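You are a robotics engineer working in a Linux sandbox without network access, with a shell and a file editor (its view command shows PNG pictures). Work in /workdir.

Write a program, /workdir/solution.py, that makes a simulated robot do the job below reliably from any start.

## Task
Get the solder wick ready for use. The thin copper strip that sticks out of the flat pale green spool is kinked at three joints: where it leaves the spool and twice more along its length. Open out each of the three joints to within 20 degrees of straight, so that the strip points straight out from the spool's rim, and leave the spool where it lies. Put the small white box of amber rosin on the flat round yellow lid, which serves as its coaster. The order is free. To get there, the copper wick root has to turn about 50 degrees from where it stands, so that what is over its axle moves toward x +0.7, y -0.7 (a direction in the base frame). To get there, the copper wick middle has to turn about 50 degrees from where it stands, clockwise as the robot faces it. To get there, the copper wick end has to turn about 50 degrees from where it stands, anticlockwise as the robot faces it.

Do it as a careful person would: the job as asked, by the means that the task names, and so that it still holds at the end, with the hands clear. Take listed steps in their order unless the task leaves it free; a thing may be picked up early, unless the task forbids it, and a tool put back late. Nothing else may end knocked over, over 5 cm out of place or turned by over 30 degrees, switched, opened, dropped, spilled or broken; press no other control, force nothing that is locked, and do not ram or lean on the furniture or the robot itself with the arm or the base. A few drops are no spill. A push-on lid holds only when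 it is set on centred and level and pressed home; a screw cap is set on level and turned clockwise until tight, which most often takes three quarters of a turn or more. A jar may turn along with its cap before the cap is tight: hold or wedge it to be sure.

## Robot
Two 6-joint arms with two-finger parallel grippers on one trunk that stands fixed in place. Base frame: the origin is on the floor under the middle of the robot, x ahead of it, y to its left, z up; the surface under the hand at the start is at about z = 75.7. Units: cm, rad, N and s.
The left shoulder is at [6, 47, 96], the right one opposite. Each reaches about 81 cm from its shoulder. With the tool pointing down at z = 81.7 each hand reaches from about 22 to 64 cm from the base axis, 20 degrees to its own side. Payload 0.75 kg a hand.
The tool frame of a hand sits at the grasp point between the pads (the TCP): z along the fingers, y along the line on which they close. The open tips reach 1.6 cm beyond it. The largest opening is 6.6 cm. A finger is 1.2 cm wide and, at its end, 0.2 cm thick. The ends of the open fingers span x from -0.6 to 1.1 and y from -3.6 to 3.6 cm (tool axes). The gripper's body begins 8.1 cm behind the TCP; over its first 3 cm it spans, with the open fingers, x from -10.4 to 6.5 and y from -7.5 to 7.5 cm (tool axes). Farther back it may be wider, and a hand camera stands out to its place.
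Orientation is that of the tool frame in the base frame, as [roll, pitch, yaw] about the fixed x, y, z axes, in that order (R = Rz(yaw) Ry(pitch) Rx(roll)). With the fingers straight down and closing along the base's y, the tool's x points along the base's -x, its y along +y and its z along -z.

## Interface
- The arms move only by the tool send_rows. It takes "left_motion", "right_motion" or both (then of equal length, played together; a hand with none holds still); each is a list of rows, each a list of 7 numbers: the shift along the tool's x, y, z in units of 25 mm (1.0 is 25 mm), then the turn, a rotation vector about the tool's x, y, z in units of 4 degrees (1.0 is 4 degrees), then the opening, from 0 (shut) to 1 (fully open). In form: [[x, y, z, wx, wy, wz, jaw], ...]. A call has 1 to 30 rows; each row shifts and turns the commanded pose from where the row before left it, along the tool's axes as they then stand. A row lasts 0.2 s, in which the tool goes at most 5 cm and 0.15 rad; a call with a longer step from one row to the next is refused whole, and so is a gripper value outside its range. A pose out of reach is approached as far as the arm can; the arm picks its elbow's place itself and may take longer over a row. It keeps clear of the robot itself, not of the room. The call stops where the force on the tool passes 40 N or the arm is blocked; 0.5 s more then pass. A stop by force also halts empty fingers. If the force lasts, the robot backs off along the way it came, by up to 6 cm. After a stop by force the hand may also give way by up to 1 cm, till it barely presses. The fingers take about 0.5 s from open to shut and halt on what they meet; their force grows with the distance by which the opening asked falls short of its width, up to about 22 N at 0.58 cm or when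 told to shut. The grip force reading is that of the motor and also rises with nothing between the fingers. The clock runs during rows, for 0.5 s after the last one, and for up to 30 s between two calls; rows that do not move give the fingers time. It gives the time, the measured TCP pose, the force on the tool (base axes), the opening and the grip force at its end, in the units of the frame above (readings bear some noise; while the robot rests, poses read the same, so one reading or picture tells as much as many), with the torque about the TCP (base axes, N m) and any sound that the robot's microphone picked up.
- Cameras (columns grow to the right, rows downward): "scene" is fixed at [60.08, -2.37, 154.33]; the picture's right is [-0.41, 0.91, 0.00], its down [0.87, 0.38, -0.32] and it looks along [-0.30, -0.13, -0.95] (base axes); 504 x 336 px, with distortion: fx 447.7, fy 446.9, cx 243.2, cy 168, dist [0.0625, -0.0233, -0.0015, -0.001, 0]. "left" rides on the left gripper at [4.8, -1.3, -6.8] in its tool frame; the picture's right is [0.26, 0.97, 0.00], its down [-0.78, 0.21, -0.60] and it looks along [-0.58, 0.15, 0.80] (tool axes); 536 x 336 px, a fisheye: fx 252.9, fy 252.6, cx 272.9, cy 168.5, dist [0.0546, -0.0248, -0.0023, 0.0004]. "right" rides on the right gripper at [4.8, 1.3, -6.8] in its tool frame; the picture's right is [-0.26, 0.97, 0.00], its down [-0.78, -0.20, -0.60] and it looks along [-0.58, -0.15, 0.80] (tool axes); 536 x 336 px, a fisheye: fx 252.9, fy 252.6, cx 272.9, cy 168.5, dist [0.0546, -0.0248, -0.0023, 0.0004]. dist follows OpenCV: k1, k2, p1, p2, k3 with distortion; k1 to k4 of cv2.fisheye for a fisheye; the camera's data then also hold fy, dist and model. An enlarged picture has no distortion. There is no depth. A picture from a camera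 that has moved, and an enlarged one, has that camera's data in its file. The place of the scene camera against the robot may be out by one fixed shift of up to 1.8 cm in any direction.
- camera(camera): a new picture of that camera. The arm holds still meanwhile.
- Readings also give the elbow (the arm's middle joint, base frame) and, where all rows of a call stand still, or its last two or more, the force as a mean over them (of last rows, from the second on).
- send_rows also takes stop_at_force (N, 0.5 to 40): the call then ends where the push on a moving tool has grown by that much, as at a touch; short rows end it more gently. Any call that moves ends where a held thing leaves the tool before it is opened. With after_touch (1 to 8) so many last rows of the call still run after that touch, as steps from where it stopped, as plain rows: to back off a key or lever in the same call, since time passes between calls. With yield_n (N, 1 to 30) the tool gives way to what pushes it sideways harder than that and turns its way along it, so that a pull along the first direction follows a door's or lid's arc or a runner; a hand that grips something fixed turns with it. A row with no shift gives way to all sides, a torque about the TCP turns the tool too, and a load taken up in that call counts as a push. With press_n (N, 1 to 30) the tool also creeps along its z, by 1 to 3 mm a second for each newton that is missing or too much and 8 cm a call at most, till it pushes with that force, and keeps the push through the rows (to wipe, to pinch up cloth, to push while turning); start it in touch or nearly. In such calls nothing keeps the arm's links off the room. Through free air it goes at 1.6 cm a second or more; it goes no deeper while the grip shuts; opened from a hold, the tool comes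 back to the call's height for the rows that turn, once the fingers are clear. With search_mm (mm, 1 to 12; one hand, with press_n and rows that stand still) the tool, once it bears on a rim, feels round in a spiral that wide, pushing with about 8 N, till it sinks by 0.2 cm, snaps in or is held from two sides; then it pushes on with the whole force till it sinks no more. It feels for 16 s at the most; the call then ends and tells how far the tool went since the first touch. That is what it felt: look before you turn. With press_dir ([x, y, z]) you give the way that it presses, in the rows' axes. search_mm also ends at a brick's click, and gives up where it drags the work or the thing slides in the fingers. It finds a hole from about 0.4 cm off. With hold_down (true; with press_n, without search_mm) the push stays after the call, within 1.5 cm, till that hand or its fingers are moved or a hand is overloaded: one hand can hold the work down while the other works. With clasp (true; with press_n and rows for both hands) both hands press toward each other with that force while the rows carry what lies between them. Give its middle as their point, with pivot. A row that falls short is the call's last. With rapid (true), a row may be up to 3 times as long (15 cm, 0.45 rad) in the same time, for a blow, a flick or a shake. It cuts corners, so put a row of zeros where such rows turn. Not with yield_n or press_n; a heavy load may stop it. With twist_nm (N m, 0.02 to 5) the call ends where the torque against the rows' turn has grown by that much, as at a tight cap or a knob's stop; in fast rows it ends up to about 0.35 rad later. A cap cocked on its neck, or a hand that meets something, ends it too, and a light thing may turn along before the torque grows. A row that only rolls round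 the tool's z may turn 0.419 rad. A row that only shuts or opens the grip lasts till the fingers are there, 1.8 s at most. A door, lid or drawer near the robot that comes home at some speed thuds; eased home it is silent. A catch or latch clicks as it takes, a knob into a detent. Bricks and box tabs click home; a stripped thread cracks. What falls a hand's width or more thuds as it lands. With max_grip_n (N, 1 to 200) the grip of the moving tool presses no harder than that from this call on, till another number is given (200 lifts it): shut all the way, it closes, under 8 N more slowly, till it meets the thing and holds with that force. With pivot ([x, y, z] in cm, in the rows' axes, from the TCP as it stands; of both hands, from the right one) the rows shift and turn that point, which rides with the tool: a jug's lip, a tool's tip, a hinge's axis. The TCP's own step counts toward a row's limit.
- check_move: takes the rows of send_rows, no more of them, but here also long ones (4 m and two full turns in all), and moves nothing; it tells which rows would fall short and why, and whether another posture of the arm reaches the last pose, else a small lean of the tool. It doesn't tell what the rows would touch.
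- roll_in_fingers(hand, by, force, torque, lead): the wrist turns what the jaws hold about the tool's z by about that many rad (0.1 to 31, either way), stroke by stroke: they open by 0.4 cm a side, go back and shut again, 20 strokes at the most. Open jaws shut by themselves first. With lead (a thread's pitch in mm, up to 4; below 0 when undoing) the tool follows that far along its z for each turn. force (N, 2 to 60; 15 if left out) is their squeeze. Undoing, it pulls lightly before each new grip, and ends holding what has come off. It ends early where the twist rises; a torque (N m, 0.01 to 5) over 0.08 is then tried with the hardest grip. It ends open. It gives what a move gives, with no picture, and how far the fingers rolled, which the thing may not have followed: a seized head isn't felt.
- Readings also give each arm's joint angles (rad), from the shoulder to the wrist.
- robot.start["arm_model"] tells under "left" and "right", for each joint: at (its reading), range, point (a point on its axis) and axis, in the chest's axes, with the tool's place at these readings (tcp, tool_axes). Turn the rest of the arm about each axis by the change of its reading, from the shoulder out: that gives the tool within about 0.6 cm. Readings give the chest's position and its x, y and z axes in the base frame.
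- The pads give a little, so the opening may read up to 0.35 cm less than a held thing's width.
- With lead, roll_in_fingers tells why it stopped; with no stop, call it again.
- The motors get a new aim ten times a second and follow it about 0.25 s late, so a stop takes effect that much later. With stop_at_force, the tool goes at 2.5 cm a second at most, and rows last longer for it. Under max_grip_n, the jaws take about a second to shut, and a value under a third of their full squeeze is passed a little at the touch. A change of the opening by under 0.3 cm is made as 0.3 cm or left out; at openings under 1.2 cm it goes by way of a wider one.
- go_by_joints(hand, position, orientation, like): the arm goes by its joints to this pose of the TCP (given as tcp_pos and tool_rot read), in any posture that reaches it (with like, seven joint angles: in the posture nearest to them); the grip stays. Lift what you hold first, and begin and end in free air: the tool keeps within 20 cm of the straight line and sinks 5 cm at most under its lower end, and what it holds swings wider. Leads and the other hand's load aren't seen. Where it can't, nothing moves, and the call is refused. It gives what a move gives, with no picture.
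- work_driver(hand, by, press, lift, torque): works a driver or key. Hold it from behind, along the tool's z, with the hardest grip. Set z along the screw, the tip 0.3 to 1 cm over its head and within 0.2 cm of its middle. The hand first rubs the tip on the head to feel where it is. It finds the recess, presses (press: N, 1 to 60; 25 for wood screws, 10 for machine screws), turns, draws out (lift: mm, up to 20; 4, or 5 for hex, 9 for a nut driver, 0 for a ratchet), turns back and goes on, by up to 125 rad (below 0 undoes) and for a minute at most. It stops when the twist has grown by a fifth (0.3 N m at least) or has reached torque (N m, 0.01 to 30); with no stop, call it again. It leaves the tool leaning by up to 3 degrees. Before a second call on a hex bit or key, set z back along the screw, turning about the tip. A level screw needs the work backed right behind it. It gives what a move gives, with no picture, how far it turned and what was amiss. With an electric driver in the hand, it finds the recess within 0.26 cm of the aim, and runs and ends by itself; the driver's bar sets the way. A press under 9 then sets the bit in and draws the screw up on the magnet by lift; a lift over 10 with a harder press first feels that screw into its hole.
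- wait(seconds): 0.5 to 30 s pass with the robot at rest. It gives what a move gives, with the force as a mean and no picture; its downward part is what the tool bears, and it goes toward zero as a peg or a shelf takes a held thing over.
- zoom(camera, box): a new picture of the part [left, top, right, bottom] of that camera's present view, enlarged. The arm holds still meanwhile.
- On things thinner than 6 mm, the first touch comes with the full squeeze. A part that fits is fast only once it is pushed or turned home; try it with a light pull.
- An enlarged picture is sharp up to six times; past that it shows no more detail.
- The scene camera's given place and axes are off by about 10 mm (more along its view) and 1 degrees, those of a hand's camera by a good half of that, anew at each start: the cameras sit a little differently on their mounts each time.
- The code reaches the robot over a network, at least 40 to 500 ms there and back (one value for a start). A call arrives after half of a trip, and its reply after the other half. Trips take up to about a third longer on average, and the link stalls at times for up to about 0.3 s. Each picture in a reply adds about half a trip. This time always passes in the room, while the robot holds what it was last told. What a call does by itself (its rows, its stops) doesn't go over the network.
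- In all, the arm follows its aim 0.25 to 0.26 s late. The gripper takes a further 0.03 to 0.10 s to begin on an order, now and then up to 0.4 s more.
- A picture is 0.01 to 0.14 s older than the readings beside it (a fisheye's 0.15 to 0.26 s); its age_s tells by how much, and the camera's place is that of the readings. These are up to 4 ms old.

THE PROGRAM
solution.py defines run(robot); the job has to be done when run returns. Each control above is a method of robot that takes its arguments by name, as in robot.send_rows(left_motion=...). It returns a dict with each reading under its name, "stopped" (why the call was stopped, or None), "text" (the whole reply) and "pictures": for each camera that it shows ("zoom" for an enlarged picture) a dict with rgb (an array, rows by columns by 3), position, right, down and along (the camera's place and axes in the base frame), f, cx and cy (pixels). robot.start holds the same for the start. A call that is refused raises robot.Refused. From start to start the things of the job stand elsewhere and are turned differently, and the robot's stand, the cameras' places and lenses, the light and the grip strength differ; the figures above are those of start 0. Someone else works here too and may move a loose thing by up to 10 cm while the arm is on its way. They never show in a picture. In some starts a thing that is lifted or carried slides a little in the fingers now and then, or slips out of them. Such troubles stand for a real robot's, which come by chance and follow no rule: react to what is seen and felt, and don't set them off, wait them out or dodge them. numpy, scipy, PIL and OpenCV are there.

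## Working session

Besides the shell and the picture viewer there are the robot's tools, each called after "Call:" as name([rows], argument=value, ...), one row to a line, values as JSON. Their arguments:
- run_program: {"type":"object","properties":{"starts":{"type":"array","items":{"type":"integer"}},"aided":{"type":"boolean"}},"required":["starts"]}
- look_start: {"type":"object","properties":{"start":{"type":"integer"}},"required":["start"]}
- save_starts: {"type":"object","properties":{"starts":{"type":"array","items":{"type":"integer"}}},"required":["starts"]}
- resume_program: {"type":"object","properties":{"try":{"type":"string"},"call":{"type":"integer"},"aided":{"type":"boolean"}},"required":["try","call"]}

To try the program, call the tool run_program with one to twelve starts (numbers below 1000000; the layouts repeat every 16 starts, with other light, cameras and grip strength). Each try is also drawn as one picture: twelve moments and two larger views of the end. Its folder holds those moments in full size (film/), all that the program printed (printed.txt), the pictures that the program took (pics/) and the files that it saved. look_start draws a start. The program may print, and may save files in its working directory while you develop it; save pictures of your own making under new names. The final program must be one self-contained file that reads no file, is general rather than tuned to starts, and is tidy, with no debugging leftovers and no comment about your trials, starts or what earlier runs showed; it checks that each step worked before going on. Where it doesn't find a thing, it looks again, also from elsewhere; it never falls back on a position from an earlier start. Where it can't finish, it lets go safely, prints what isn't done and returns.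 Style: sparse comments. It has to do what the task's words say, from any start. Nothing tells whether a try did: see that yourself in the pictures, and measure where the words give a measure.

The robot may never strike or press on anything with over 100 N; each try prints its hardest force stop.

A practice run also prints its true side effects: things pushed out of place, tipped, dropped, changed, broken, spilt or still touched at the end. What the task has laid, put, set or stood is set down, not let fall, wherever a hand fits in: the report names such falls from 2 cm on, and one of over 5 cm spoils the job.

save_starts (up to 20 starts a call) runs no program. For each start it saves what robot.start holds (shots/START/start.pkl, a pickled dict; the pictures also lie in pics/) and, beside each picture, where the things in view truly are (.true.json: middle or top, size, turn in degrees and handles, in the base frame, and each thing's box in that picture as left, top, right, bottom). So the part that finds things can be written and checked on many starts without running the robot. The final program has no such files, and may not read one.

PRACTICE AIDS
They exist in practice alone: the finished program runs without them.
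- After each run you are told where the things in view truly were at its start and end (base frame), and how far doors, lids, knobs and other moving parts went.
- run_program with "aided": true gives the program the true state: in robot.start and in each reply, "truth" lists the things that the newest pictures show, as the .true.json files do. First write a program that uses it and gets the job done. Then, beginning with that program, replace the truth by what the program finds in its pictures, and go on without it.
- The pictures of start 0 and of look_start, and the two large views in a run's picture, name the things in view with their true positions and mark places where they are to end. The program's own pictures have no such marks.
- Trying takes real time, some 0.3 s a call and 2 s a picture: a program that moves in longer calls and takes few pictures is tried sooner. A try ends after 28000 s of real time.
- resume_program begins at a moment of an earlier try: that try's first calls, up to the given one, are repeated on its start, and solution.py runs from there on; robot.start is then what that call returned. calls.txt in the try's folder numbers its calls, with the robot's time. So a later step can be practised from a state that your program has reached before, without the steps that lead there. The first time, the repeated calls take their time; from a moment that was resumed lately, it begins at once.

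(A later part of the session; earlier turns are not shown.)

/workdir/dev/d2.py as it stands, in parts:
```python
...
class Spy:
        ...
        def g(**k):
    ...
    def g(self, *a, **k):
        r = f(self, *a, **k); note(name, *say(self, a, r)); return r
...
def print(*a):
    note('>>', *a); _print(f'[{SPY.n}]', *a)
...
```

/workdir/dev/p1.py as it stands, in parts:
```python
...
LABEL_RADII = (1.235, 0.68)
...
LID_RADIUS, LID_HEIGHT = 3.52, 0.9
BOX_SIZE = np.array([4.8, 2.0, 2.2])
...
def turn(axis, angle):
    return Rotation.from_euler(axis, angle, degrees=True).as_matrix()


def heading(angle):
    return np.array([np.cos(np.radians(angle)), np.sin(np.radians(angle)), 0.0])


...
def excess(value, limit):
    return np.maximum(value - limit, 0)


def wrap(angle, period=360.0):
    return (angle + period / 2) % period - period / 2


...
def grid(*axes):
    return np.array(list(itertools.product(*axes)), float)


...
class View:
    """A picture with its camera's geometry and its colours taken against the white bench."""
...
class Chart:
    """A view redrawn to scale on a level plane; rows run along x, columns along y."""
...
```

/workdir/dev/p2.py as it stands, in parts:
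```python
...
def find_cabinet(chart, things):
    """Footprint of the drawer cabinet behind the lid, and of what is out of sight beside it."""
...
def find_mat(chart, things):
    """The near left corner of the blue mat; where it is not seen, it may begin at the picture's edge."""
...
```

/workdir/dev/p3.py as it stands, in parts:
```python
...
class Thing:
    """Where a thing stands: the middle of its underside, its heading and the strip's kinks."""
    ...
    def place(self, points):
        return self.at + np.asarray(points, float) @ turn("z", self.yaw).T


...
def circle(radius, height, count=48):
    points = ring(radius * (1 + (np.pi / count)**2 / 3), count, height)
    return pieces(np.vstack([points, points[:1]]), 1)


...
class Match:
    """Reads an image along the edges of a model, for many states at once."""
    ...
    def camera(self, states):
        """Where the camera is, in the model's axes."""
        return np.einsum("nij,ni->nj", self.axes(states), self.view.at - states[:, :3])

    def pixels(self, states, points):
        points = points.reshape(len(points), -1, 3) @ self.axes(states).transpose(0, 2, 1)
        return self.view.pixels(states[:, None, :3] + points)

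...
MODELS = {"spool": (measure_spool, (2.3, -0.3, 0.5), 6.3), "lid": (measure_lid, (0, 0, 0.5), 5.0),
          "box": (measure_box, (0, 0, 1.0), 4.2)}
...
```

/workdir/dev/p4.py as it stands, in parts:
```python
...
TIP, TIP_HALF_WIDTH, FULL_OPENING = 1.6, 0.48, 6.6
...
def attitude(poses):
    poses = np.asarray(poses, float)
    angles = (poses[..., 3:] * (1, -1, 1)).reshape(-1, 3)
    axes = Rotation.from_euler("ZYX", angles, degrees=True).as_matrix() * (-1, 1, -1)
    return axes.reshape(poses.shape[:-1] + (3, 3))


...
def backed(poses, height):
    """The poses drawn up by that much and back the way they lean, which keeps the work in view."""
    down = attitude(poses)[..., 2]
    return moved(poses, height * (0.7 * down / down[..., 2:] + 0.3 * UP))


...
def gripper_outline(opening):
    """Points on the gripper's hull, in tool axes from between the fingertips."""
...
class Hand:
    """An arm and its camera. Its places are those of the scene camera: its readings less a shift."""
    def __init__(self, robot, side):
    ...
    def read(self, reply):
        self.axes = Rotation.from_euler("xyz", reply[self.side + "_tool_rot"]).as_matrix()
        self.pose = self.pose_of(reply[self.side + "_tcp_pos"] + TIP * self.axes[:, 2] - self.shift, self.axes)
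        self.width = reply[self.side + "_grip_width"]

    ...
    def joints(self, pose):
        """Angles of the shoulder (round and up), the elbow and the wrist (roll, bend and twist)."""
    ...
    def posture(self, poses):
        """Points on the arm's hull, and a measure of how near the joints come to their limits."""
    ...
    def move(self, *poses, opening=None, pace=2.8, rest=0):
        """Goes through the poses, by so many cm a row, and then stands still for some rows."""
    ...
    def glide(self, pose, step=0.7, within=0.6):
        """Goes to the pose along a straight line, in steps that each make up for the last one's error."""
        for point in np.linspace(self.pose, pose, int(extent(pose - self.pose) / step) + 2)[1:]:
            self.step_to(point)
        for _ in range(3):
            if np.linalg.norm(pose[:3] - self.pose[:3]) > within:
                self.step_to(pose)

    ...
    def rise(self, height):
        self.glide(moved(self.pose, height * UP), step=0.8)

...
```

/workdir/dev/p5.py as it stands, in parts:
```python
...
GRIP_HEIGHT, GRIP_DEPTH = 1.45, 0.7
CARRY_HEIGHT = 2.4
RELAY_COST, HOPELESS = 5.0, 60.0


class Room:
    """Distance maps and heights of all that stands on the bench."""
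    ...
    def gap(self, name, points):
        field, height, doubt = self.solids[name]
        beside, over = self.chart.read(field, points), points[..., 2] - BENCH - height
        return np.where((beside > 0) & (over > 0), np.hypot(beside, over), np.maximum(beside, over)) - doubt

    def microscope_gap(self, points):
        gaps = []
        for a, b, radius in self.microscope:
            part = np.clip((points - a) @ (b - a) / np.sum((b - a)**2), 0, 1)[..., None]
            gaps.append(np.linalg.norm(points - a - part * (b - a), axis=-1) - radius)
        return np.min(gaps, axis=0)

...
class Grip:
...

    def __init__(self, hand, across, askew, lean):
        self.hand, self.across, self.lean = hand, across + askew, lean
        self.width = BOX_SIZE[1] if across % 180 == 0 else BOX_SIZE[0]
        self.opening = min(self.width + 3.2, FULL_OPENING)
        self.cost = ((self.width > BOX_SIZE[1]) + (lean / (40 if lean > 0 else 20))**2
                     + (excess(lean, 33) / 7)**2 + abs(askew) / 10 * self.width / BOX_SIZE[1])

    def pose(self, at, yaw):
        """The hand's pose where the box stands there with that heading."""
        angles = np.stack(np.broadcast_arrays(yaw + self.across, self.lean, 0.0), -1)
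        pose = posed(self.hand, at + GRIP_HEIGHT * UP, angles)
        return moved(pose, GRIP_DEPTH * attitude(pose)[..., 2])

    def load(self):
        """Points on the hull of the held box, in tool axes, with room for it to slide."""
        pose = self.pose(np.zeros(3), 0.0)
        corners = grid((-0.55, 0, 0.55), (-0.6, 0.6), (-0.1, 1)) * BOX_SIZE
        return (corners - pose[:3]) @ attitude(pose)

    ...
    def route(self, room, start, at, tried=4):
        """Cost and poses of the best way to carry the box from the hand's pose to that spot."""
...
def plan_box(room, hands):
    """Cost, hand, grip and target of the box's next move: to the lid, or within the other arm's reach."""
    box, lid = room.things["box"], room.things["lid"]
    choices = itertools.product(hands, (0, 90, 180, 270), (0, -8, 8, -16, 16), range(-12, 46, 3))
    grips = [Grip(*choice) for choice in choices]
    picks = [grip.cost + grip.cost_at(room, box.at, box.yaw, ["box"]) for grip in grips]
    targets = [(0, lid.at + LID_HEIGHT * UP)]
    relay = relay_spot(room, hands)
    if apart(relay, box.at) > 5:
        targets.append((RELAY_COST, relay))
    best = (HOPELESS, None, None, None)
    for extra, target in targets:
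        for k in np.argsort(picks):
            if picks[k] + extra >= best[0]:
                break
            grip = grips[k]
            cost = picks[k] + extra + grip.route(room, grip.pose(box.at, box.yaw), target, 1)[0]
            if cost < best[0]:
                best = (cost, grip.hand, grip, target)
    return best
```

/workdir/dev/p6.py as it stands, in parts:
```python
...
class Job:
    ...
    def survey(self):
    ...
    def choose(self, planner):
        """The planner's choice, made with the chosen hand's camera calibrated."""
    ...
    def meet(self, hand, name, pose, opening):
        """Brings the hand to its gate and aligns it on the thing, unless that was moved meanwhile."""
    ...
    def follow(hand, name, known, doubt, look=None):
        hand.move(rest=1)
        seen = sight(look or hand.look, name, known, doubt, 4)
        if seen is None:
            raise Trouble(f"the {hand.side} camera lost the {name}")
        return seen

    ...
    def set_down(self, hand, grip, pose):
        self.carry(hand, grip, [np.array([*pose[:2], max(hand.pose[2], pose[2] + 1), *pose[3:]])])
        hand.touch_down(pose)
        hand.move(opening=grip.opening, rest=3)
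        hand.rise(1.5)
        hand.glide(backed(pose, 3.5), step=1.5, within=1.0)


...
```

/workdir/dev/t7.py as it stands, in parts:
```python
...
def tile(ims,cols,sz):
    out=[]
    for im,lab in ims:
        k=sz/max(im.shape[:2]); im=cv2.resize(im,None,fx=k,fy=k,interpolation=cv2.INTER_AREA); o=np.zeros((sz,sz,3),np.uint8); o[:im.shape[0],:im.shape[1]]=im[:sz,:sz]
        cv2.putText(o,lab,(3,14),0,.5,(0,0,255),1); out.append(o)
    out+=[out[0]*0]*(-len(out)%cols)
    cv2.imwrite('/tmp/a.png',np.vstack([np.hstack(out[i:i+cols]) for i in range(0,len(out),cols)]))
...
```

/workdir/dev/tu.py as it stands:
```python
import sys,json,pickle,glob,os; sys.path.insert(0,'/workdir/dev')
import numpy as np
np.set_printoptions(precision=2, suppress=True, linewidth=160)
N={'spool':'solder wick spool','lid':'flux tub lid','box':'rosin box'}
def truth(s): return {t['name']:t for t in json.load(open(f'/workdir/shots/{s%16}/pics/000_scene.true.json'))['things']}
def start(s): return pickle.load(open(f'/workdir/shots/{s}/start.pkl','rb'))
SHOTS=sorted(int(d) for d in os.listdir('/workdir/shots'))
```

```bash
cd /workdir/dev; cat > t20.py <<'E'
from t7 import *
from PIL import Image
RUN={int(d.split('start')[-1])%16:d for d in sorted(glob.glob('/workdir/runs/01[67]*_start*')+glob.glob('/workdir/runs/020_start*'))}
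def real_room(s):
    d=RUN[s%16]; f=sorted(glob.glob(d+'/pics/*_scene.json'))[1]; pic=json.load(open(f)); pic['rgb']=np.array(Image.open(f[:-4]+'png'))[...,:3]
    T=truth(s); v=View(pic); B=lambda n:np.array([*T[N[n]]['centre'][:2],75])
    L=pickle.load(open(d+'/log.pkl','rb')); v.at-=(L[1]['result']['at']-B('lid'))*(1,1,0)
    th={'spool':Thing(B('spool'),-45,(-8,6,2)),'lid':Thing(B('lid')),'box':Thing(B('box'),T[N['box']]['yaw'])}
    ch=Chart(v,(47,0,75),(37,50),0.25)
    class R: start=start(s)
    return (ch,find_cabinet(ch,th),find_mat(ch,th)),th,[Hand(R,h) for h in ('left','right')]
def describe(fx,th,hands):
    out=[]; th=dict(th); tot=0
    for k in range(3):
        room=Room(*fx,th); c,h,g,tg=plan_box(room,hands); b=th['box']; tot=max(tot,c)
        if g is None: out.append('HOPELESS'); break
        p=g.pose(b.at,b.yaw); rc,way=g.route(room,p,tg)
        sp=h.upper_arm+h.forearm-np.linalg.norm(p[:3]-h.length*attitude(p)[:,2]-h.shoulder)
        out.append('%.1f %s w%.0f lean %d yaw %.0f>%.0f skew %d mic %.1f cab %.1f sp %.1f'%(c,h.side[0],g.width,g.lean,p[3],way[2,3],wrap(g.across,90),room.microscope_gap(h.posture(p)[0]).min(),room.gap('cabinet',p[:3]+gripper_outline(g.opening)@attitude(p).T).min(),sp))
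        if tg[2]>75.5: break
        th['box']=Thing(tg,way[2,3]-g.across)
    return tot,' | '.join(out)
if __name__=='__main__':
  rng=np.random.default_rng(1)
  for s in eval(sys.argv[1]):
    fx,th,hands=real_room(s); room=Room(*fx,th); b0=th['box']
    print(s,'as is',*describe(fx,th,hands)[1:],'cab front %.1f'%(fx[0].points[fx[1]][:,0].min()-th['lid'].at[0]), 'mat',(fx[2]-th['spool'].at)[:2]); n=0; cs=[]
    for a in np.arange(0,360,30):
      for r in (7,10):
        b=Thing(b0.at+r*heading(a+15*(r==10)),b0.yaw); P=b.place(grid((-2.4,0,2.4),(-1,1),[0.1]))
        if min(room.gap(k,P).min() for k in ('spool','strip','lid','cabinet'))<0.5 or room.gap('mat',P).min()<-1: continue
        c,txt=describe(fx,{**th,'box':b},hands); cs.append(c)
        if c>float(sys.argv[2]): print('    ',b.at[:2].round(0),round(b.yaw),txt)
    print('   costs',np.sort(cs).round(0).astype(int),flush=True)
E
(python3 t20.py "range(0,16,2)" 10 > /tmp/c0.txt &  python3 t20.py "range(1,16,2)" 10 > /tmp/c1.txt; wait); cat /tmp/c0.txt /tmp/c1.txt
```

```text
0 as is 2.1 r w2 lean 30 yaw 19>52 skew -8 mic 4.0 cab 2.2 sp 10.2 cab front 7.0 mat [-13.25 -19.83]
     [ 69. -15.] 27 13.5 r w2 lean 39 yaw 43>24 skew 16 mic 2.4 cab 0.4 sp 2.6
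     [ 66. -25.] 27 11.1 r w2 lean 30 yaw 11>52 skew -16 mic 1.2 cab 6.4 sp 6.7
   costs [ 1  2  2  2  2  2  2  2  3  3  4  4  4  4  5  6  6  9 11 13]
2 as is 4.2 l w5 lean 39 yaw -53>-53 skew 0 mic 45.4 cab 1.1 sp 5.1 cab front 6.8 mat [-12.5 -20.5]
     [63. -4.] -143 14.2 r w2 lean 42 yaw 21>-1 skew -16 mic 2.6 cab 4.8 sp 2.6 | 1.8 l w5 lean 33 yaw -75>-45 skew 0 mic 36.8 cab 15.0 sp 8.2
     [64. -0.] -143 19.0 r w2 lean 45 yaw 37>30 skew 0 mic 1.6 cab 3.0 sp 1.0 | 0.7 l w2 lean 30 yaw 30>-0 skew 0 mic 35.3 cab 15.9 sp 10.0
     [67. -1.] -143 HOPELESS
   costs [ 1  2  2  2  2  2  6  7 14 19 60]
4 as is 0.7 r w2 lean 30 yaw -48>-0 skew 0 mic 11.1 cab 7.8 sp 9.2 cab front 7.0 mat [-12.72 -19.75]
   costs [1 1 1 1 1 1 1 1 1 1 1 1 1 2 2 2 2 6]
6 as is 2.7 l w2 lean 39 yaw -59>-22 skew 0 mic 40.9 cab 6.3 sp 2.5 cab front 7.2 mat [-13.25 -20.25]
   costs [1 1 1 1 1 2 2 2 2 2 3 3 4 4 6 6 6 7 9]
8 as is 5.0 r w5 lean 36 yaw 20>23 skew 0 mic 8.2 cab 0.8 sp 9.0 cab front 7.2 mat [-13.75 -20.  ]
   costs [1 2 2 2 2 2 2 3 4 6 8]
10 as is 5.5 r w2 lean 27 yaw -34>-8 skew 0 mic 3.5 cab 8.5 sp 12.3 | 1.1 l w2 lean 36 yaw -7>-23 skew 0 mic 42.7 cab 16.9 sp 9.1 cab front 5.8 mat [-13.25 -20.25]
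   costs [3 5 5 5 5 6 6 6 6 6 7 7 8 9]
12 as is 1.1 r w2 lean 33 yaw -67>-8 skew 0 mic 12.4 cab 8.4 sp 9.4 cab front 6.4 mat [-13.25 -20.5 ]
   costs [1 1 1 1 1 1 1 1 1 1 2 2 2 2 2 2 2 5 5]
14 as is 0.7 l w2 lean 33 yaw 21>7 skew 0 mic 28.6 cab 11.0 sp 3.9 cab front 6.5 mat [-13.   -20.25]
   costs [1 1 1 1 1 2 2 2 2 2 2 2 3 5 6]
1 as is 1.3 r w2 lean 36 yaw 11>23 skew 0 mic 6.8 cab 2.6 sp 6.8 cab front 6.8 mat [-12.5 -20. ]
   costs [1 1 2 2 4 9]
3 as is 1.8 l w5 lean 30 yaw -57>-0 skew 0 mic 37.0 cab 14.2 sp 7.7 cab front 6.9 mat [-12.5  -19.75]
   costs [1 1 1 1 1 1 1 2 2 2 2 2 2 2 2 3 3 4 5]
5 as is 2.0 r w5 lean 36 yaw -16>0 skew 0 mic 6.2 cab 2.5 sp 10.4 cab front 5.5 mat [-13.   -19.75]
     [ 65. -20.] 74 18.0 r w5 lean 42 yaw -0>1 skew 16 mic 4.6 cab -1.1 sp 8.2
     [ 67. -18.] 74 42.5 r w5 lean 45 yaw 0>1 skew 16 mic 6.5 cab -3.2 sp 5.2
   costs [ 2  2  2  2  2  2  3  3  5  7 18 42]
7 as is 3.9 r w5 lean 30 yaw -57>8 skew 0 mic 3.2 cab 1.1 sp 7.0 cab front 6.9 mat [-12.75 -20.  ]
     [ 60. -22.] 33 24.0 r w2 lean 27 yaw 25>52 skew -8 mic -0.7 cab 3.4 sp 10.3
     [ 63. -19.] 33 28.4 r w2 lean 33 yaw 33>22 skew 0 mic -1.3 cab 1.6 sp 8.6
     [ 59. -18.] 33 16.9 r w2 lean 30 yaw 17>7 skew -16 mic -0.0 cab 0.9 sp 10.3
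     [ 57. -16.] 33 14.6 r w2 lean 33 yaw 17>14 skew -16 mic 0.9 cab 0.5 sp 11.9
   costs [ 2  2  2  2  2  4  7 15 17 24 28]
9 as is 1.6 l w5 lean 30 yaw -16>-8 skew 0 mic 33.4 cab 3.0 sp 6.7 cab front 7.2 mat [-13.   -20.25]
   costs [ 1  3  4  5 10]
11 as is 3.0 r w5 lean 36 yaw 19>45 skew 0 mic 3.4 cab 5.5 sp 11.5 cab front 7.2 mat [-12.1  -20.25]
     [ 57. -16.] -71 10.2 r w5 lean 39 yaw 3>36 skew -16 mic 2.2 cab 5.9 sp 11.8
     [ 61. -17.] -71 12.5 r w5 lean 36 yaw 3>44 skew -16 mic 1.4 cab 4.1 sp 8.9
   costs [ 1  1  1  2  3  3  3  4  4  5  7  9 10 13]
13 as is 13.0 r w2 lean 45 yaw -7>29 skew -16 mic 1.2 cab 5.0 sp 10.2 cab front 7.0 mat [-13.25 -20.75]
     [ 64. -14.] -171 15.1 r w2 lean 42 yaw -7>37 skew -16 mic 1.9 cab -1.2 sp 4.5
     [ 67. -12.] -171 17.4 r w2 lean 45 yaw 1>29 skew -8 mic 3.3 cab -1.0 sp 2.6
     [ 51. -18.] -171 10.4 r w5 lean 27 yaw -73>23 skew 8 mic 3.3 cab 5.4 sp 3.6 | 0.8 l w2 lean 33 yaw -75>-45 skew 0 mic 49.9 cab 11.8 sp 13.9
     [ 54. -20.] -171 12.0 r w5 lean 42 yaw -65>38 skew 16 mic 5.0 cab 4.5 sp 3.2
   costs [ 4  4  5  5  5  5  6  7  9 10 12 15 17]
15 as is 4.0 l w2 lean 42 yaw 24>23 skew 0 mic 26.3 cab 1.4 sp 4.2 cab front 6.8 mat [-13.   -20.75]
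     [55. -2.] -156 21.3 r w2 lean 45 yaw 8>-23 skew -16 mic 1.4 cab 2.5 sp 5.1 | 0.6 l w2 lean 30 yaw -7>0 skew 0 mic 27.4 cab 12.5 sp 9.7
     [60.  1.] -156 37.9 r w2 lean 45 yaw 16>-8 skew -8 mic -0.4 cab -1.4 sp 1.5 | 0.6 l w2 lean 30 yaw -0>0 skew 0 mic 25.8 cab 12.8 sp 8.2
   costs [ 1  2  6  6 21 38]
```

```bash
cd /workdir/dev; python3 - <<'E'
s=open('p5.py').read()
s=s.replace('''        self.hand, self.across, self.lean = hand, across + askew, lean
        self.width = BOX_SIZE[1] if across % 180 == 0 else BOX_SIZE[0]
        self.opening = min(self.width + 3.2, FULL_OPENING)
        self.cost = ((self.width > BOX_SIZE[1]) + (lean / (40 if lean > 0 else 20))**2
                     + (excess(lean, 33) / 7)**2 + abs(askew) / 10 * self.width / BOX_SIZE[1])
''','''        askew = wrap(across, 180)
        self.hand, self.across, self.lean = hand, across, lean
        self.askew = askew if abs(askew) < 60 else wrap(across, 90)
        self.width = BOX_SIZE[1] if abs(askew) < 60 else BOX_SIZE[0]
        self.opening = min(self.width + 3.2 + abs(self.askew) / 20, FULL_OPENING)
        self.cost = ((self.width > BOX_SIZE[1]) + (lean / (40 if lean > 0 else 20))**2
                     + (excess(lean, 33) / 7)**2 + abs(self.askew) / 25 * self.width / BOX_SIZE[1])
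''').replace('def __init__(self, hand, across, askew, lean):','def __init__(self, hand, across, lean):')
s=s.replace('''    choices = itertools.product(hands, (0, 90, 180, 270), (0, -8, 8, -16, 16), range(-12, 46, 3))
''','''    turns = [side + turned for side in (0, 180) for turned in TURNS]
    choices = itertools.product(hands, turns, range(-12, 46, 3))
''').replace('CARRY_HEIGHT = 2.4\n','CARRY_HEIGHT = 2.4\nTURNS = (0, -10, 10, -20, 20, -30, 30, -40, 40, 74, 82, 90, 98, 106)\n')
open('p5.py','w').write(s)
E
cat > e9.py <<'E'

# dev: box only, forced skew
_plan_box = plan_box
SEQ = [(40, -40), (74, 106), (25, -25), (50, -50)]
def work(self):
    global TURNS
    self.survey()
    if not SEQ: return True
    TURNS = SEQ[0]
    self.things['spool'].kinks = np.array([50, -50, 50])
    cost, hand, grip, target = self.choose(plan_box)
    box = self.things['box']
    box = self.meet(hand, "box", grip.pose(box.at, box.yaw), grip.opening)
    for height in (4.5, 2.8):
        hand.glide(backed(grip.pose(box.at, box.yaw), height), step=2.5)
        box = self.follow(hand, "box", box, 0.5)
    pick = grip.pose(box.at, box.yaw)
    hand.glide(pick, within=0.3)
    SEQ.pop(0)
    hand.move(opening=0, rest=4); w = [hand.width]
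    hand.rise(2.4); w.append(hand.width)
    self.robot.camera(camera=hand.side)
    self.robot.wait(seconds=5); hand.move(rest=1); w.append(hand.width)
    print('skew', grip.askew, 'lean', grip.lean, 'widths', w, 'box', box.at, box.yaw)
    self.set_down(hand, grip, pick)
    return False
Job.work = work
E
./mk.sh p1.py p2.py p3.py p4.py p5.py p6.py d2.py e9.py
```

```text
1250 /workdir/solution.py
```

Call:
run_program(starts=[116,12])

```text
start 116: the program ran to its end; ended at 377 s after 156 calls; force stops 0; side effects: scope head was changed; picture: runs/021_start116/film.png
truly, at the start (base frame, cm): copper wick middle middle [39.4, -14.2, 76.5], turned to -50.0 degrees (shut -60.0, open 60.0); copper wick end middle [40.3, -15.2, 77.2], turned to 50.0 degrees (shut -60.0, open 60.0); rosin box middle [47.1, -16.3, 76.1], turned -48.0 degrees; flux tub lid middle [53.3, -5.0, 75.4], turned -90.0 degrees; ring light switch middle [38.0, -46.1, 102.0], turned to 44.0 degrees (shut 0.0, open 44.0); microscope head middle [31.2, -50.0, 104.5], slid to -0.24 (shut -2.0, open 2.0); zoom knob middle [27.2, -52.3, 99.5], turned to 0.0 degrees (shut 0.0, open 270.0); flux paste tub middle [36.1, -37.2, 77.8], turned 71.0 degrees; dust blower middle [31.8, -44.6, 78.8]; microscope cord middle [53.4, -42.0, 85.0]; solder wick spool middle [37.0, -11.0, 75.4], turned -90.0 degrees; battery cell pack middle [48.0, -39.3, 78.2], turned -90.0 degrees; heat tape roll middle [46.9, -39.5, 77.0], turned -90.0 degrees; grey chip middle [34.7, -54.2, 76.1], turned -94.0 degrees; green chip middle [35.8, -55.6, 76.1], turned -94.0 degrees; speakers drawer middle [67.6, 1.4, 86.1], slid to 0.0 (shut 0.0, open 9.5)
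truly, at the end (base frame, cm): copper wick middle middle [39.4, -14.2, 76.5], turned to -50.0 degrees (shut -60.0, open 60.0); copper wick end middle [40.3, -15.2, 77.2], turned to 50.0 degrees (shut -60.0, open 60.0); rosin box middle [48.3, -16.4, 76.1], turned -9.0 degrees; flux tub lid middle [53.3, -5.0, 75.4], turned -90.0 degrees; solder wick spool middle [37.0, -11.0, 75.4], turned -90.0 degrees; flux paste tub middle [36.1, -37.2, 77.8], turned 71.0 degrees; microscope head middle [31.2, -50.0, 102.8], slid to -2.0 (shut -2.0, open 2.0); ring light switch middle [38.0, -46.1, 100.3], turned to 43.9 degrees (shut 0.0, open 44.0); dust blower middle [31.8, -44.6, 78.8]; heat tape roll middle [46.9, -39.5, 77.0], turned -90.0 degrees
truly, parts that move: copper wick middle turns from -60 (shut) to 60 (open) degrees: -50 at the start, -50 to -50 on the way, -50 at the end; copper wick end turns from -60 (shut) to 60 (open) degrees: 50 at the start, 50 to 50 on the way, 50 at the end; ring light switch turns from 0 (shut) to 44 (open) degrees: 44 at the start, 43.9 to 44 on the way, 43.9 at the end; microscope head slides from -20 (shut) to 20 (open) mm: -2.4 at the start, -20 to -2.4 on the way, -20 at the end; zoom knob turns from 0 (shut) to 270 (open) degrees: 0 at the start, 0 to 0 on the way, 0 at the end; speakers drawer slides from 0 (shut) to 95 (open) mm: 0 at the start, 0 to 0 on the way, 0 at the end; copper wick root turns from -60 (shut) to 60 (open) degrees: 49.9 at the start, 49.9 to 49.9 on the way, 49.9 at the end; motors drawer slides from 0 (shut) to 95 (open) mm: 0 at the start, 0 to 0 on the way, 0 at the end
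d fell short: stopped in row 3 (right hand): the arm was blocked (upper arm on something outside); the commanded pose is now the measured one
[79] Looking again: the right hand fell short: stopped in row 27 (right hand): the arm was blocked (upper arm on something outside); the commanded pose is now the measured one
[85] Looking again: the right hand fell short: stopped in row 27 (right hand): the arm was blocked (upper arm on something outside); the commanded pose is now the measured one
[91] Looking again: the right hand fell short: stopped in row 27 (right hand): the arm was blocked (upper arm on something outside); the commanded pose is now the measured one
[97] Looking again: the right hand fell short: stopped in row 27 (right hand): the arm was blocked (upper arm on something outside); the commanded pose is now the measured one
[103] Looking again: the right hand fell short: stopped in row 27 (right hand): the arm was blocked (upper arm on something outside); the commanded pose is now the measured one
[109] Looking again: the right hand fell short: stopped in row 27 (right hand): the arm was blocked (upper arm on something outside); the commanded pose is now the measured one
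[115] Looking again: the right hand fell short: stopped in row 27 (right hand): the arm was blocked (upper arm on something outside); the commanded pose is now the measured one
[121] Looking again: the right hand fell short: stopped in row 27 (right hand): the arm was blocked (upper arm on something outside); the commanded pose is now the measured one
[127] Looking again: the right hand fell short: stopped in row 27 (right hand): the arm was blocked (upper arm on something outside); the commanded pose is now the measured one
[133] Looking again: the right hand fell short: stopped in row 27 (right hand): the arm was blocked (upper arm on something outside); the commanded pose is now the measured one
[139] Looking again: the right hand fell short: stopped in row 27 (right hand): the arm was blocked (upper arm on something outside); the commanded pose is now the measured one
[145] Looking again: the right hand fell short: stopped in row 27 (right hand): the arm was blocked (upper arm on something outside); the commanded pose is now the measured one
[151] Looking again: the right hand fell short: stopped in row 27 (right hand): the arm was blocked (upper arm on something outside); the commanded pose is now the measured one
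[156] Not done: straighten the strip, put the box on the lid

start 12: the program ran to its end; ended at 334 s after 218 calls; force stops 0; side effects: none; picture: runs/021_start12/film.png
truly, at the start (base frame, cm): copper wick root middle [43.5, -13.2, 75.9], turned to 49.9 degrees (shut -60.0, open 60.0); copper wick middle middle [44.4, -14.2, 76.5], turned to -50.0 degrees (shut -60.0, open 60.0); copper wick end middle [45.3, -15.2, 77.2], turned to 50.0 degrees (shut -60.0, open 60.0); rosin box middle [42.5, -17.6, 76.1], turned -67.0 degrees; flux tub lid middle [51.1, -5.0, 75.4], turned -90.0 degrees; microscope head middle [36.2, -50.0, 104.8], slid to -0.0 (shut -2.0, open 2.0); zoom knob middle [32.2, -52.3, 99.7], turned to 0.0 degrees (shut 0.0, open 270.0); solder wick spool middle [42.0, -11.0, 75.4], turned -90.0 degrees; speakers drawer middle [65.4, 1.3, 86.1], slid to 0.0 (shut 0.0, open 9.5); cameras drawer middle [65.4, 8.0, 86.1], slid to 0.0 (shut 0.0, open 9.5); motors drawer middle [65.4, -5.4, 86.1], slid to 0.0 (shut 0.0, open 9.5); shields drawer middle [65.4, 1.3, 81.4], slid to 0.0 (shut 0.0, open 9.5); chips drawer middle [65.4, 8.0, 81.4], slid to 0.0 (shut 0.0, open 9.5); flux paste tub middle [34.6, -36.1, 77.8], turned -6.0 degrees; trays drawer middle [65.4, -5.4, 81.4], slid to 0.0 (shut 0.0, open 9.5); parts cabinet middle [66.2, -2.0, 82.2], turned -90.0 degrees
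truly, at the end (base frame, cm): copper wick root middle [43.5, -13.2, 75.9], turned to 49.9 degrees (shut -60.0, open 60.0); copper wick middle middle [44.4, -14.2, 76.5], turned to -50.0 degrees (shut -60.0, open 60.0); copper wick end middle [45.3, -15.2, 77.2], turned to 50.0 degrees (shut -60.0, open 60.0); rosin box middle [42.3, -18.8, 76.1], turned -106.0 degrees; flux tub lid middle [51.1, -5.0, 75.4], turned -90.0 degrees; flux paste tub middle [34.6, -36.1, 77.8], turned -6.0 degrees; solder wick spool middle [42.0, -11.0, 75.4], turned -90.0 degrees; microscope head middle [36.2, -50.0, 104.8], slid to -0.0 (shut -2.0, open 2.0); dust blower middle [36.8, -44.6, 78.8]; ring light switch middle [43.0, -46.1, 102.3], turned to 44.0 degrees (shut 0.0, open 44.0)
truly, parts that move: copper wick root turns from -60 (shut) to 60 (open) degrees: 49.9 at the start, 49.9 to 49.9 on the way, 49.9 at the end; copper wick middle turns from -60 (shut) to 60 (open) degrees: -50 at the start, -50 to -50 on the way, -50 at the end; copper wick end turns from -60 (shut) to 60 (open) degrees: 50 at the start, 50 to 50 on the way, 50 at the end; microscope head slides from -20 (shut) to 20 (open) mm: -0 at the start, -0 to -0 on the way, -0 at the end; zoom knob turns from 0 (shut) to 270 (open) degrees: 0 at the start, 0 to 0 on the way, 0 at the end; speakers drawer slides from 0 (shut) to 95 (open) mm: 0 at the start, 0 to 0 on the way, 0 at the end; cameras drawer slides from 0 (shut) to 95 (open) mm: 0 at the start, 0 to 0 on the way, 0 at the end; motors drawer slides from 0 (shut) to 95 (open) mm: 0 at the start, 0 to 0 on the way, 0 at the end
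[39] skew -40.0 lean -12 widths [1.94, 1.94, 1.94] box [ 43.64 -19.26  75.1 ] -72.43097468794127
[92] skew 16.0 lean 30 widths [5.1, 5.1, 5.1] box [ 43.63 -20.18  75.02] -113.96489876833492
[122] Looking again: the box is no longer where it was
[129] Looking again: the box is no longer where it was
[136] Looking again: the box is no longer where it was
[143] Looking again: the box is no longer where it was
[150] Looking again: the box is no longer where it was
[157] Looking again: the box is no longer where it was
[164] Looking again: the box is no longer where it was
[171] Looking again: the box is no longer where it was
[178] Looking again: the box is no longer where it was
[185] Looking again: the box is no longer where it was
[192] Looking again: the box is no longer where it was
[199] Looking again: the box is no longer where it was
[206] Looking again: the box is no longer where it was
[213] Looking again: the box is no longer where it was
[218] Not done: straighten the strip, put the box on the lid
```

```bash
cd /workdir/dev; head -50 ../runs/021_start116/trace.txt; echo; grep -v "scene" ../runs/021_start12/trace.txt | head -48;  grep "box scene" ../runs/021_start12/trace.txt | head -5
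```

```text
  4 sight 0 spool scene [ 36.5  -10.08  75.  ] -46
  5 sight 1 lid scene [52.62 -4.2  75.  ] 0
  6 sight 2 box scene [ 46.37 -15.37  75.  ] -49
 13 sight 3 spool hand [ 0.27 -0.92  0.43] -3 0.92 [ 35. -42.  31.] 
 13 align right [ 0.27 -0.92  0.43] [ 0.27 -0.92  0.43]
 14 choose 2.21 right 2.00 40 30 [52.62 -4.2  75.9 ]
 16 sight 4 box hand [ 0.37  0.33 -0.19] -1
 16 align right [ 0.37  0.33 -0.19] [ 0.64 -0.59  0.24]
 21 sight 5 box hand [-0.03  0.07 -0.09] 0
 24 sight 6 box hand [-0.1  -0.06 -0.06] 0
 29 glide [-0.14  0.12 -0.06]
 30 grasp 1.94 [ 0.04  0.21 -0.05]
 37 >> skew 40.00 lean 30 widths [1.94, 1.94, 1.94] box [ 46.24 -15.36  74.85] -49.72
 51 touch_down [ 0.18  0.21 -0.12] lag -0.00 F [-4.3, -5.0, 1.9] w 1.94
 62 sight 7 spool scene [ 36.5  -10.07  75.  ] -46
 63 sight 8 lid scene [52.62 -4.2  75.  ] 0
 64 sight 9 box scene [ 47.52 -15.43  75.  ] -9
 64 choose 3.60 right 4.80 106 33 [52.62 -4.2  75.9 ]
 65 STOP stopped in row 27 (right hand): the arm was blocked (upper arm on something outside); the commanded pose is now the measured one
 65 >> Looking again: the right hand fell short: stopped in row 27 (right hand): the arm was blocked (upper arm on something outside); the commanded pose is now the measured one
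 68 sight 10 spool scene [ 36.5  -10.07  75.  ] -46
 69 sight 11 lid scene [52.62 -4.2  75.  ] 0
 70 sight 12 box scene [ 47.51 -15.45  75.  ] -10
 70 choose 3.59 right 4.80 106 33 [52.62 -4.2  75.9 ]
 72 sight 13 box hand [ 0.5  -0.03  0.04] -3
 72 align right [ 0.5  -0.03  0.04] [ 1.14 -0.62  0.28]
 73 STOP stopped in row 3 (right hand): the arm was blocked (upper arm on something outside); the commanded pose is now the measured one
 73 >> Looking again: the right hand fell short: stopped in row 3 (right hand): the arm was blocked (upper arm on something outside); the commanded pose is now the measured one
 76 sight 14 spool scene [ 36.5  -10.08  75.  ] -46
 77 sight 15 lid scene [52.62 -4.2  75.  ] 0
 78 sight 16 box scene [ 47.51 -15.47  75.  ] -9
 78 choose 3.71 right 4.80 106 33 [52.62 -4.2  75.9 ]
 79 STOP stopped in row 27 (right hand): the arm was blocked (upper arm on something outside); the commanded pose is now the measured one
 79 >> Looking again: the right hand fell short: stopped in row 27 (right hand): the arm was blocked (upper arm on something outside); the commanded pose is now the measured one
 82 sight 17 spool scene [ 36.5  -10.08  75.  ] -46
 83 sight 18 lid scene [52.62 -4.2  75.  ] 0
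 84 sight 19 box scene [ 47.52 -15.43  75.  ] -9
 84 choose 3.71 right 4.80 106 33 [52.62 -4.2  75.9 ]
 85 STOP stopped in row 27 (right hand): the arm was blocked (upper arm on something outside); the commanded pose is now the measured one
 85 >> Looking again: the right hand fell short: stopped in row 27 (right hand): the arm was blocked (upper arm on something outside); the commanded pose is now the measured one
 88 sight 20 spool scene [ 36.5  -10.08  75.  ] -46
 89 sight 21 lid scene [52.62 -4.2  75.  ] 0
 90 sight 22 box scene [ 47.52 -15.43  75.  ] -9
 90 choose 3.71 right 4.80 106 33 [52.62 -4.2  75.9 ]
 91 STOP stopped in row 27 (right hand): the arm was blocked (upper arm on something outside); the commanded pose is now the measured one
 91 >> Looking again: the right hand fell short: stopped in row 27 (right hand): the arm was blocked (upper arm on something outside); the commanded pose is now the measured one
 94 sight 23 spool scene [ 36.5  -10.07  75.  ] -46
 95 sight 24 lid scene [52.62 -4.2  75.  ] 0
 96 sight 25 box scene [ 47.51 -15.47  75.  ] -9
 96 choose 3.71 right 4.80 106 33 [52.62 -4.2  75.9 ]

 13 sight 3 spool hand [-3.16 -0.81  0.3 ] -2 0.74 [ 62.  -7. -57.] 
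 13 align right [-3.16 -0.81  0.3 ] [-3.16 -0.81  0.3 ]
 14 choose 3.23 right 2.00 140 -12 [52.3  -6.97 75.9 ]
 16 sight 4 box hand [ 1.51  2.24 -0.66] -5
 16 align right [ 1.51  2.24 -0.66] [-1.65  1.43 -0.36]
 22 sight 5 box hand [-0.05  0.16  0.06] 0
 25 sight 6 box hand [ 0.02 -0.02  0.03] 0
 31 glide [ 0.12  0.13 -0.02]
 32 grasp 1.94 [ 0.06  0.05 -0.15]
 39 >> skew -40.00 lean -12 widths [1.94, 1.94, 1.94] box [ 43.64 -19.26  75.1 ] -72.43
 55 touch_down [ 0.16  0.14 -0.15] lag 0.17 F [-15.3, -13.2, 3.1] w 1.94
 68 choose 3.43 right 4.80 106 30 [52.29 -6.97 75.9 ]
 70 sight 10 box hand [ 1.06 -2.73 -0.06] -7
 70 align right [ 1.06 -2.73 -0.06] [-0.59 -1.3  -0.42]
 76 sight 11 box hand [ 0.2   0.41 -0.05] 0
 79 sight 12 box hand [0.01 0.06 0.06] 0
 84 glide [-0.02  0.02  0.03]
 85 grasp 5.10 [0.12 0.1  0.02]
 92 >> skew 16.00 lean 30 widths [5.1, 5.1, 5.1] box [ 43.63 -20.18  75.02] -113.96
107 touch_down [0.16 0.16 0.  ] lag 0.26 F [-4.5, -5.9, 5.7] w 5.10
120 choose 3.20 right 2.00 205 -12 [52.3  -6.97 75.9 ]
122 sight 16 box hand [-0.99  3.71  0.26] -5
122 >> Looking again: the box is no longer where it was
127 choose 3.18 right 2.00 155 -12 [52.3  -6.97 75.9 ]
129 sight 20 box hand [-1.8   4.37  1.49] -5
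129 >> Looking again: the box is no longer where it was
134 choose 3.20 right 2.00 155 -12 [52.29 -6.97 75.9 ]
136 sight 24 box hand [-1.78  4.42  1.58] -4
136 >> Looking again: the box is no longer where it was
141 choose 3.20 right 2.00 155 -12 [52.3  -6.97 75.9 ]
143 sight 28 box hand [-1.61  4.58  1.28] -5
143 >> Looking again: the box is no longer where it was
148 choose 3.19 right 2.00 155 -12 [52.3  -6.97 75.9 ]
150 sight 32 box hand [-1.81  4.29  1.42] -5
150 >> Looking again: the box is no longer where it was
155 choose 3.21 right 2.00 155 -12 [52.29 -6.97 75.9 ]
157 sight 36 box hand [-1.13  4.52  1.31] -6
157 >> Looking again: the box is no longer where it was
162 choose 3.21 right 2.00 205 -12 [52.3  -6.97 75.9 ]
164 sight 40 box hand [-1.    3.69  0.28] -5
164 >> Looking again: the box is no longer where it was
169 choose 3.19 right 2.00 155 -12 [52.3  -6.97 75.9 ]
171 sight 44 box hand [-1.86  4.36  1.63] -5
171 >> Looking again: the box is no longer where it was
176 choose 3.20 right 2.00 205 -12 [52.3  -6.97 75.9 ]
178 sight 48 box hand [-1.07  3.59  0.33] -5
178 >> Looking again: the box is no longer where it was
183 choose 3.19 right 2.00 155 -12 [52.3  -6.97 75.9 ]
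  6 sight 2 box scene [ 43.66 -19.4   75.  ] -67
 68 sight 9 box scene [ 43.43 -20.65  75.  ] -107
120 sight 15 box scene [ 43.52 -20.6   75.  ] -107
127 sight 19 box scene [ 43.57 -20.58  75.  ] -106
134 sight 23 box scene [ 43.53 -20.58  75.  ] -107
```

View /workdir/runs/021_start116/film.png

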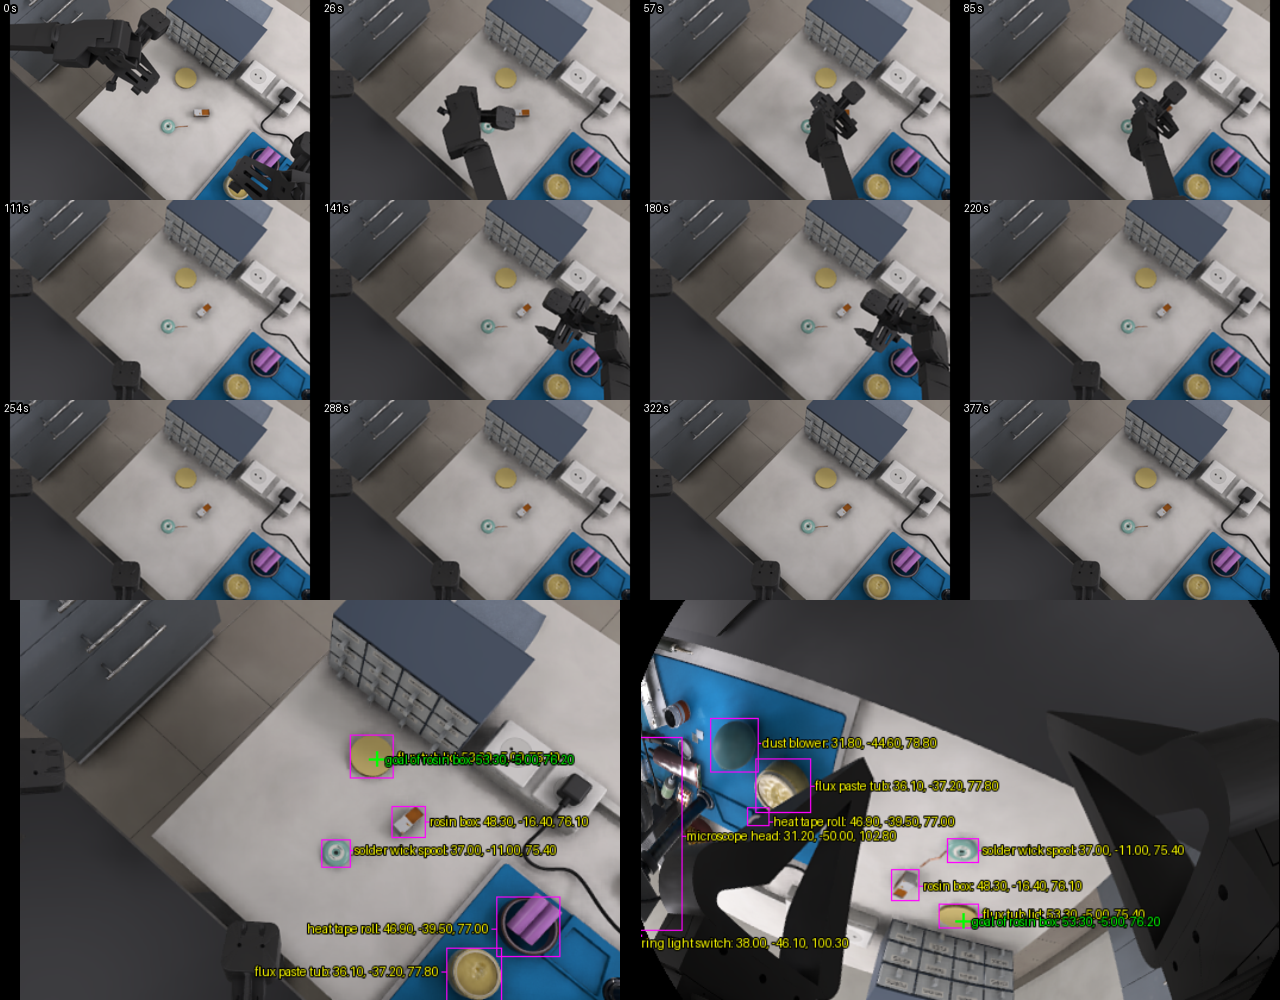

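```bash
cd /workdir/dev; cat > t21.py <<'E'
from t7 import *
def show(run,idx,cols=4,sz=330):
    L=pickle.load(open(f'/workdir/runs/{run}/log.pkl','rb')); ims=[]
    for i in idx:
        d=L[i]; v=View(d['pic']); v.at=d['at']; v.pivot=d['pivot']; v.hidden=np.unpackbits(d['hidden'])[:v.hidden.size].reshape(v.hidden.shape)
        g=Thing(**d['guess']); st={}
        old=Match.thing
        def thing(self,state,*a): st['s']=state; st['m']=self; return old(self,state,*a)
        Match.thing=thing
        r=MODELS[d['name']][0](v,g,d['doubt'],d['yaw_doubt']); Match.thing=old
        im=v.rgb[:,:,::-1].copy(); im[v.hidden>0]=im[v.hidden>0]//2+np.uint8([60,0,0])
        E={'lid':np.vstack([circle(LID_RADIUS,.05),circle(LID_RADIUS-.05,.87)]),'spool':np.vstack([circle(r,.8) for r in LABEL_RADII]),
           'box':np.array([[a,b] for a in grid((-2.4,2.4),(-1,1),(0,2.2)) for b in grid((-2.4,2.4),(-1,1),(0,2.2)) if (a!=b).sum()==1])}[d['name']]
        m=Match(v,v.colour,g)
        for s,c in ((np.array([*g.at,g.yaw,0,0]),(0,200,0)),(st.get('s'),(255,0,255))):
            if s is None: continue
            for a,b in m.pixels(s[None],E[None])[0].reshape(-1,2,2): cv2.line(im,tuple((a*16).astype(int)),tuple((b*16).astype(int)),c,1,cv2.LINE_AA,4)
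        print(i,d['n'],d['name'],'cam',v.at,'piv',v.pivot,'state',None if 's' not in st else st['s'][:6]-[*g.at,g.yaw,0,0],'res',None if r is None else r.at-g.at)
        ims.append((im,f"{i} {d['n']}"))
    tile(ims,cols,sz)
if __name__=='__main__': show(sys.argv[1],eval(sys.argv[2]))
E
python3 t21.py 021_start12 "[3,4,5,10,11,16,20,36]"; python3 - <<'E'
import pickle,numpy as np
np.set_printoptions(precision=1,suppress=True,linewidth=200)
S=pickle.load(open('/workdir/runs/021_start12/steps.pkl','rb'))
for s in S:
    if s[0] in (15,69,121,128,12,30,85): print(s[0],s[2],s[7])
E
```

```text
3 13 spool cam [26.34 -1.45 97.37] piv [30.08 -7.24 90.01] state [-4.43  0.69 -1.03 -2.19  5.72  4.63] res [-3.16 -0.81  0.3 ]
4 16 box cam [ 40.24 -22.41  93.84] piv [ 42.68 -20.38  84.2 ] state [ 0.81  3.11 -0.48 -4.58  5.14  4.19] res [ 1.51  2.24 -0.66]
5 22 box cam [ 41.12 -20.69  89.84] piv [ 43.71 -18.88  80.18] state [-0.5   0.61  0.08 -0.32  5.04  5.04] res [-0.05  0.16  0.06]
10 70 box cam [ 29.89 -19.48  89.51] piv [ 38.15 -21.46  84.19] state [ 0.25 -2.36 -0.63 -7.14  2.26  4.88] res [ 1.06 -2.73 -0.06]
11 76 box cam [ 34.03 -17.38  85.65] piv [ 41.97 -20.38  80.29] state [-0.19  0.68 -0.14  0.19  2.93  4.06] res [ 0.2   0.41 -0.05]
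16 122 box cam [ 41.17 -24.65  93.89] piv [ 42.53 -21.78  84.26] state [-1.76  3.3   0.09 -5.05 -2.57  4.83] res [-0.99  3.71  0.26]
20 129 box cam [ 39.38 -22.18  93.81] piv [ 42.47 -21.37  84.23] state [-1.19  3.3   0.85 -4.97 -7.6  -4.13] res [-1.8   4.37  1.49]
36 157 box cam [ 39.2  -22.39  93.93] piv [ 42.29 -21.56  84.32] state [-1.27  3.3   0.6  -6.38 -8.34  0.86] res [-1.13  4.52  1.31]
15 [ 39.5 -21.2  84.5  73.  -12.   -0.2] [ 40.9  28.3   0.   89.5  -6.8  72.4 -29.5]
30 [ 42.  -17.8  76.   68.2 -11.8   0. ] [ 41.5  44.    0.   79.1  -5.8  67.6 -24.1]
69 [ 36.5 -20.   83.8  -0.7  30.2  -0.5] [ 54.3  13.1   0.  122.4 -45.8  35.5  91. ]
85 [ 43.5 -21.4  75.5  -7.9  30.2  -0.1] [ 45.4  31.3   0.  113.2 -57.3  28.7 103. ]
121 [ 41.9 -23.1  83.8  98.1 -12.3  -0.1] [ 38.9  27.8   0.   91.9 -11.5  67.1 -54.1]
128 [ 41.9 -22.7  83.8  48.6 -11.7  -0.3] [ 35.6  31.6   0.   85.1  -3.   74.7 -12. ]
```

View /tmp/a.png

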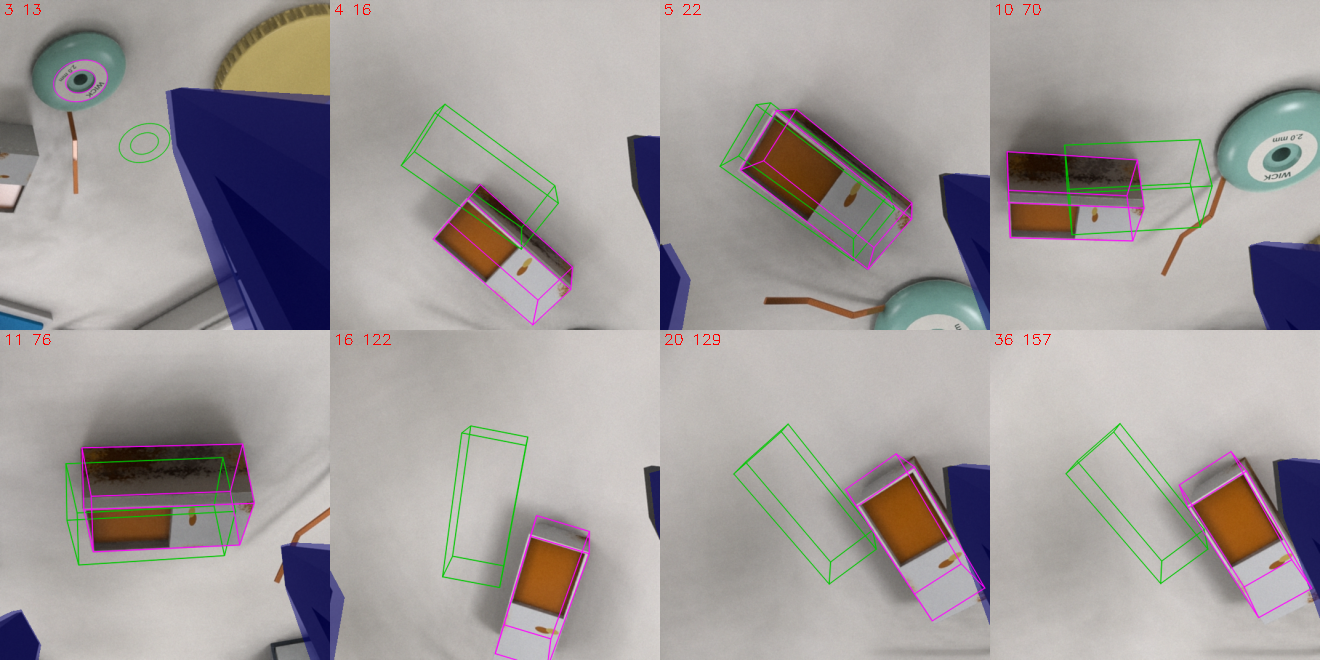

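```bash
cd /workdir/dev; grep -n -B1 -A1 "blocked" ../runs/021_start116/calls.txt | cut -c1-400 | head -12; ls ../runs/021_start116/film; python3 - <<'E'
from t20 import *
S=pickle.load(open('/workdir/runs/021_start116/steps.pkl','rb'))
fx,th,hands=real_room(116); room=Room(*fx,th); h=hands[1]; print(fx[2],h.shoulder,room.microscope)
for s in S:
    if 70<=s[0]<=73:
        p=s[2]; q=h.joints(p); print(s[0],p,q,s[7]); hull=h.posture(p)[0]; print(room.microscope_gap(hull).reshape(-1,3).T)
        up=turn('ZY',(q[0],90-q[1]))[:,2]; pts=h.shoulder+np.linspace(10,30.6,8)[:,None]*up; print(pts,room.microscope_gap(pts))
E
```

```text
00_0s.png
01_26s.png
02_57s.png
03_85s.png
04_111s.png
05_141s.png
06_180s.png
07_220s.png
08_254s.png
09_288s.png
10_322s.png
11_377s.pngTraceback (most recent call last):
  File "<stdin>", line 3, in <module>
  File "/workdir/dev/t20.py", line 10, in real_room
    class R: start=start(s)
  File "/workdir/dev/t20.py", line 10, in R
    class R: start=start(s)
                   ~~~~~^^^
  File "/workdir/dev/tu.py", line 6, in start
    def start(s): return pickle.load(open(f'/workdir/shots/{s}/start.pkl','rb'))
                                     ~~~~^^^^^^^^^^^^^^^^^^^^^^^^^^^^^^^^^^^^^^
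FileNotFoundError: [Errno 2] No such file or directory: '/workdir/shots/116/start.pkl'
```

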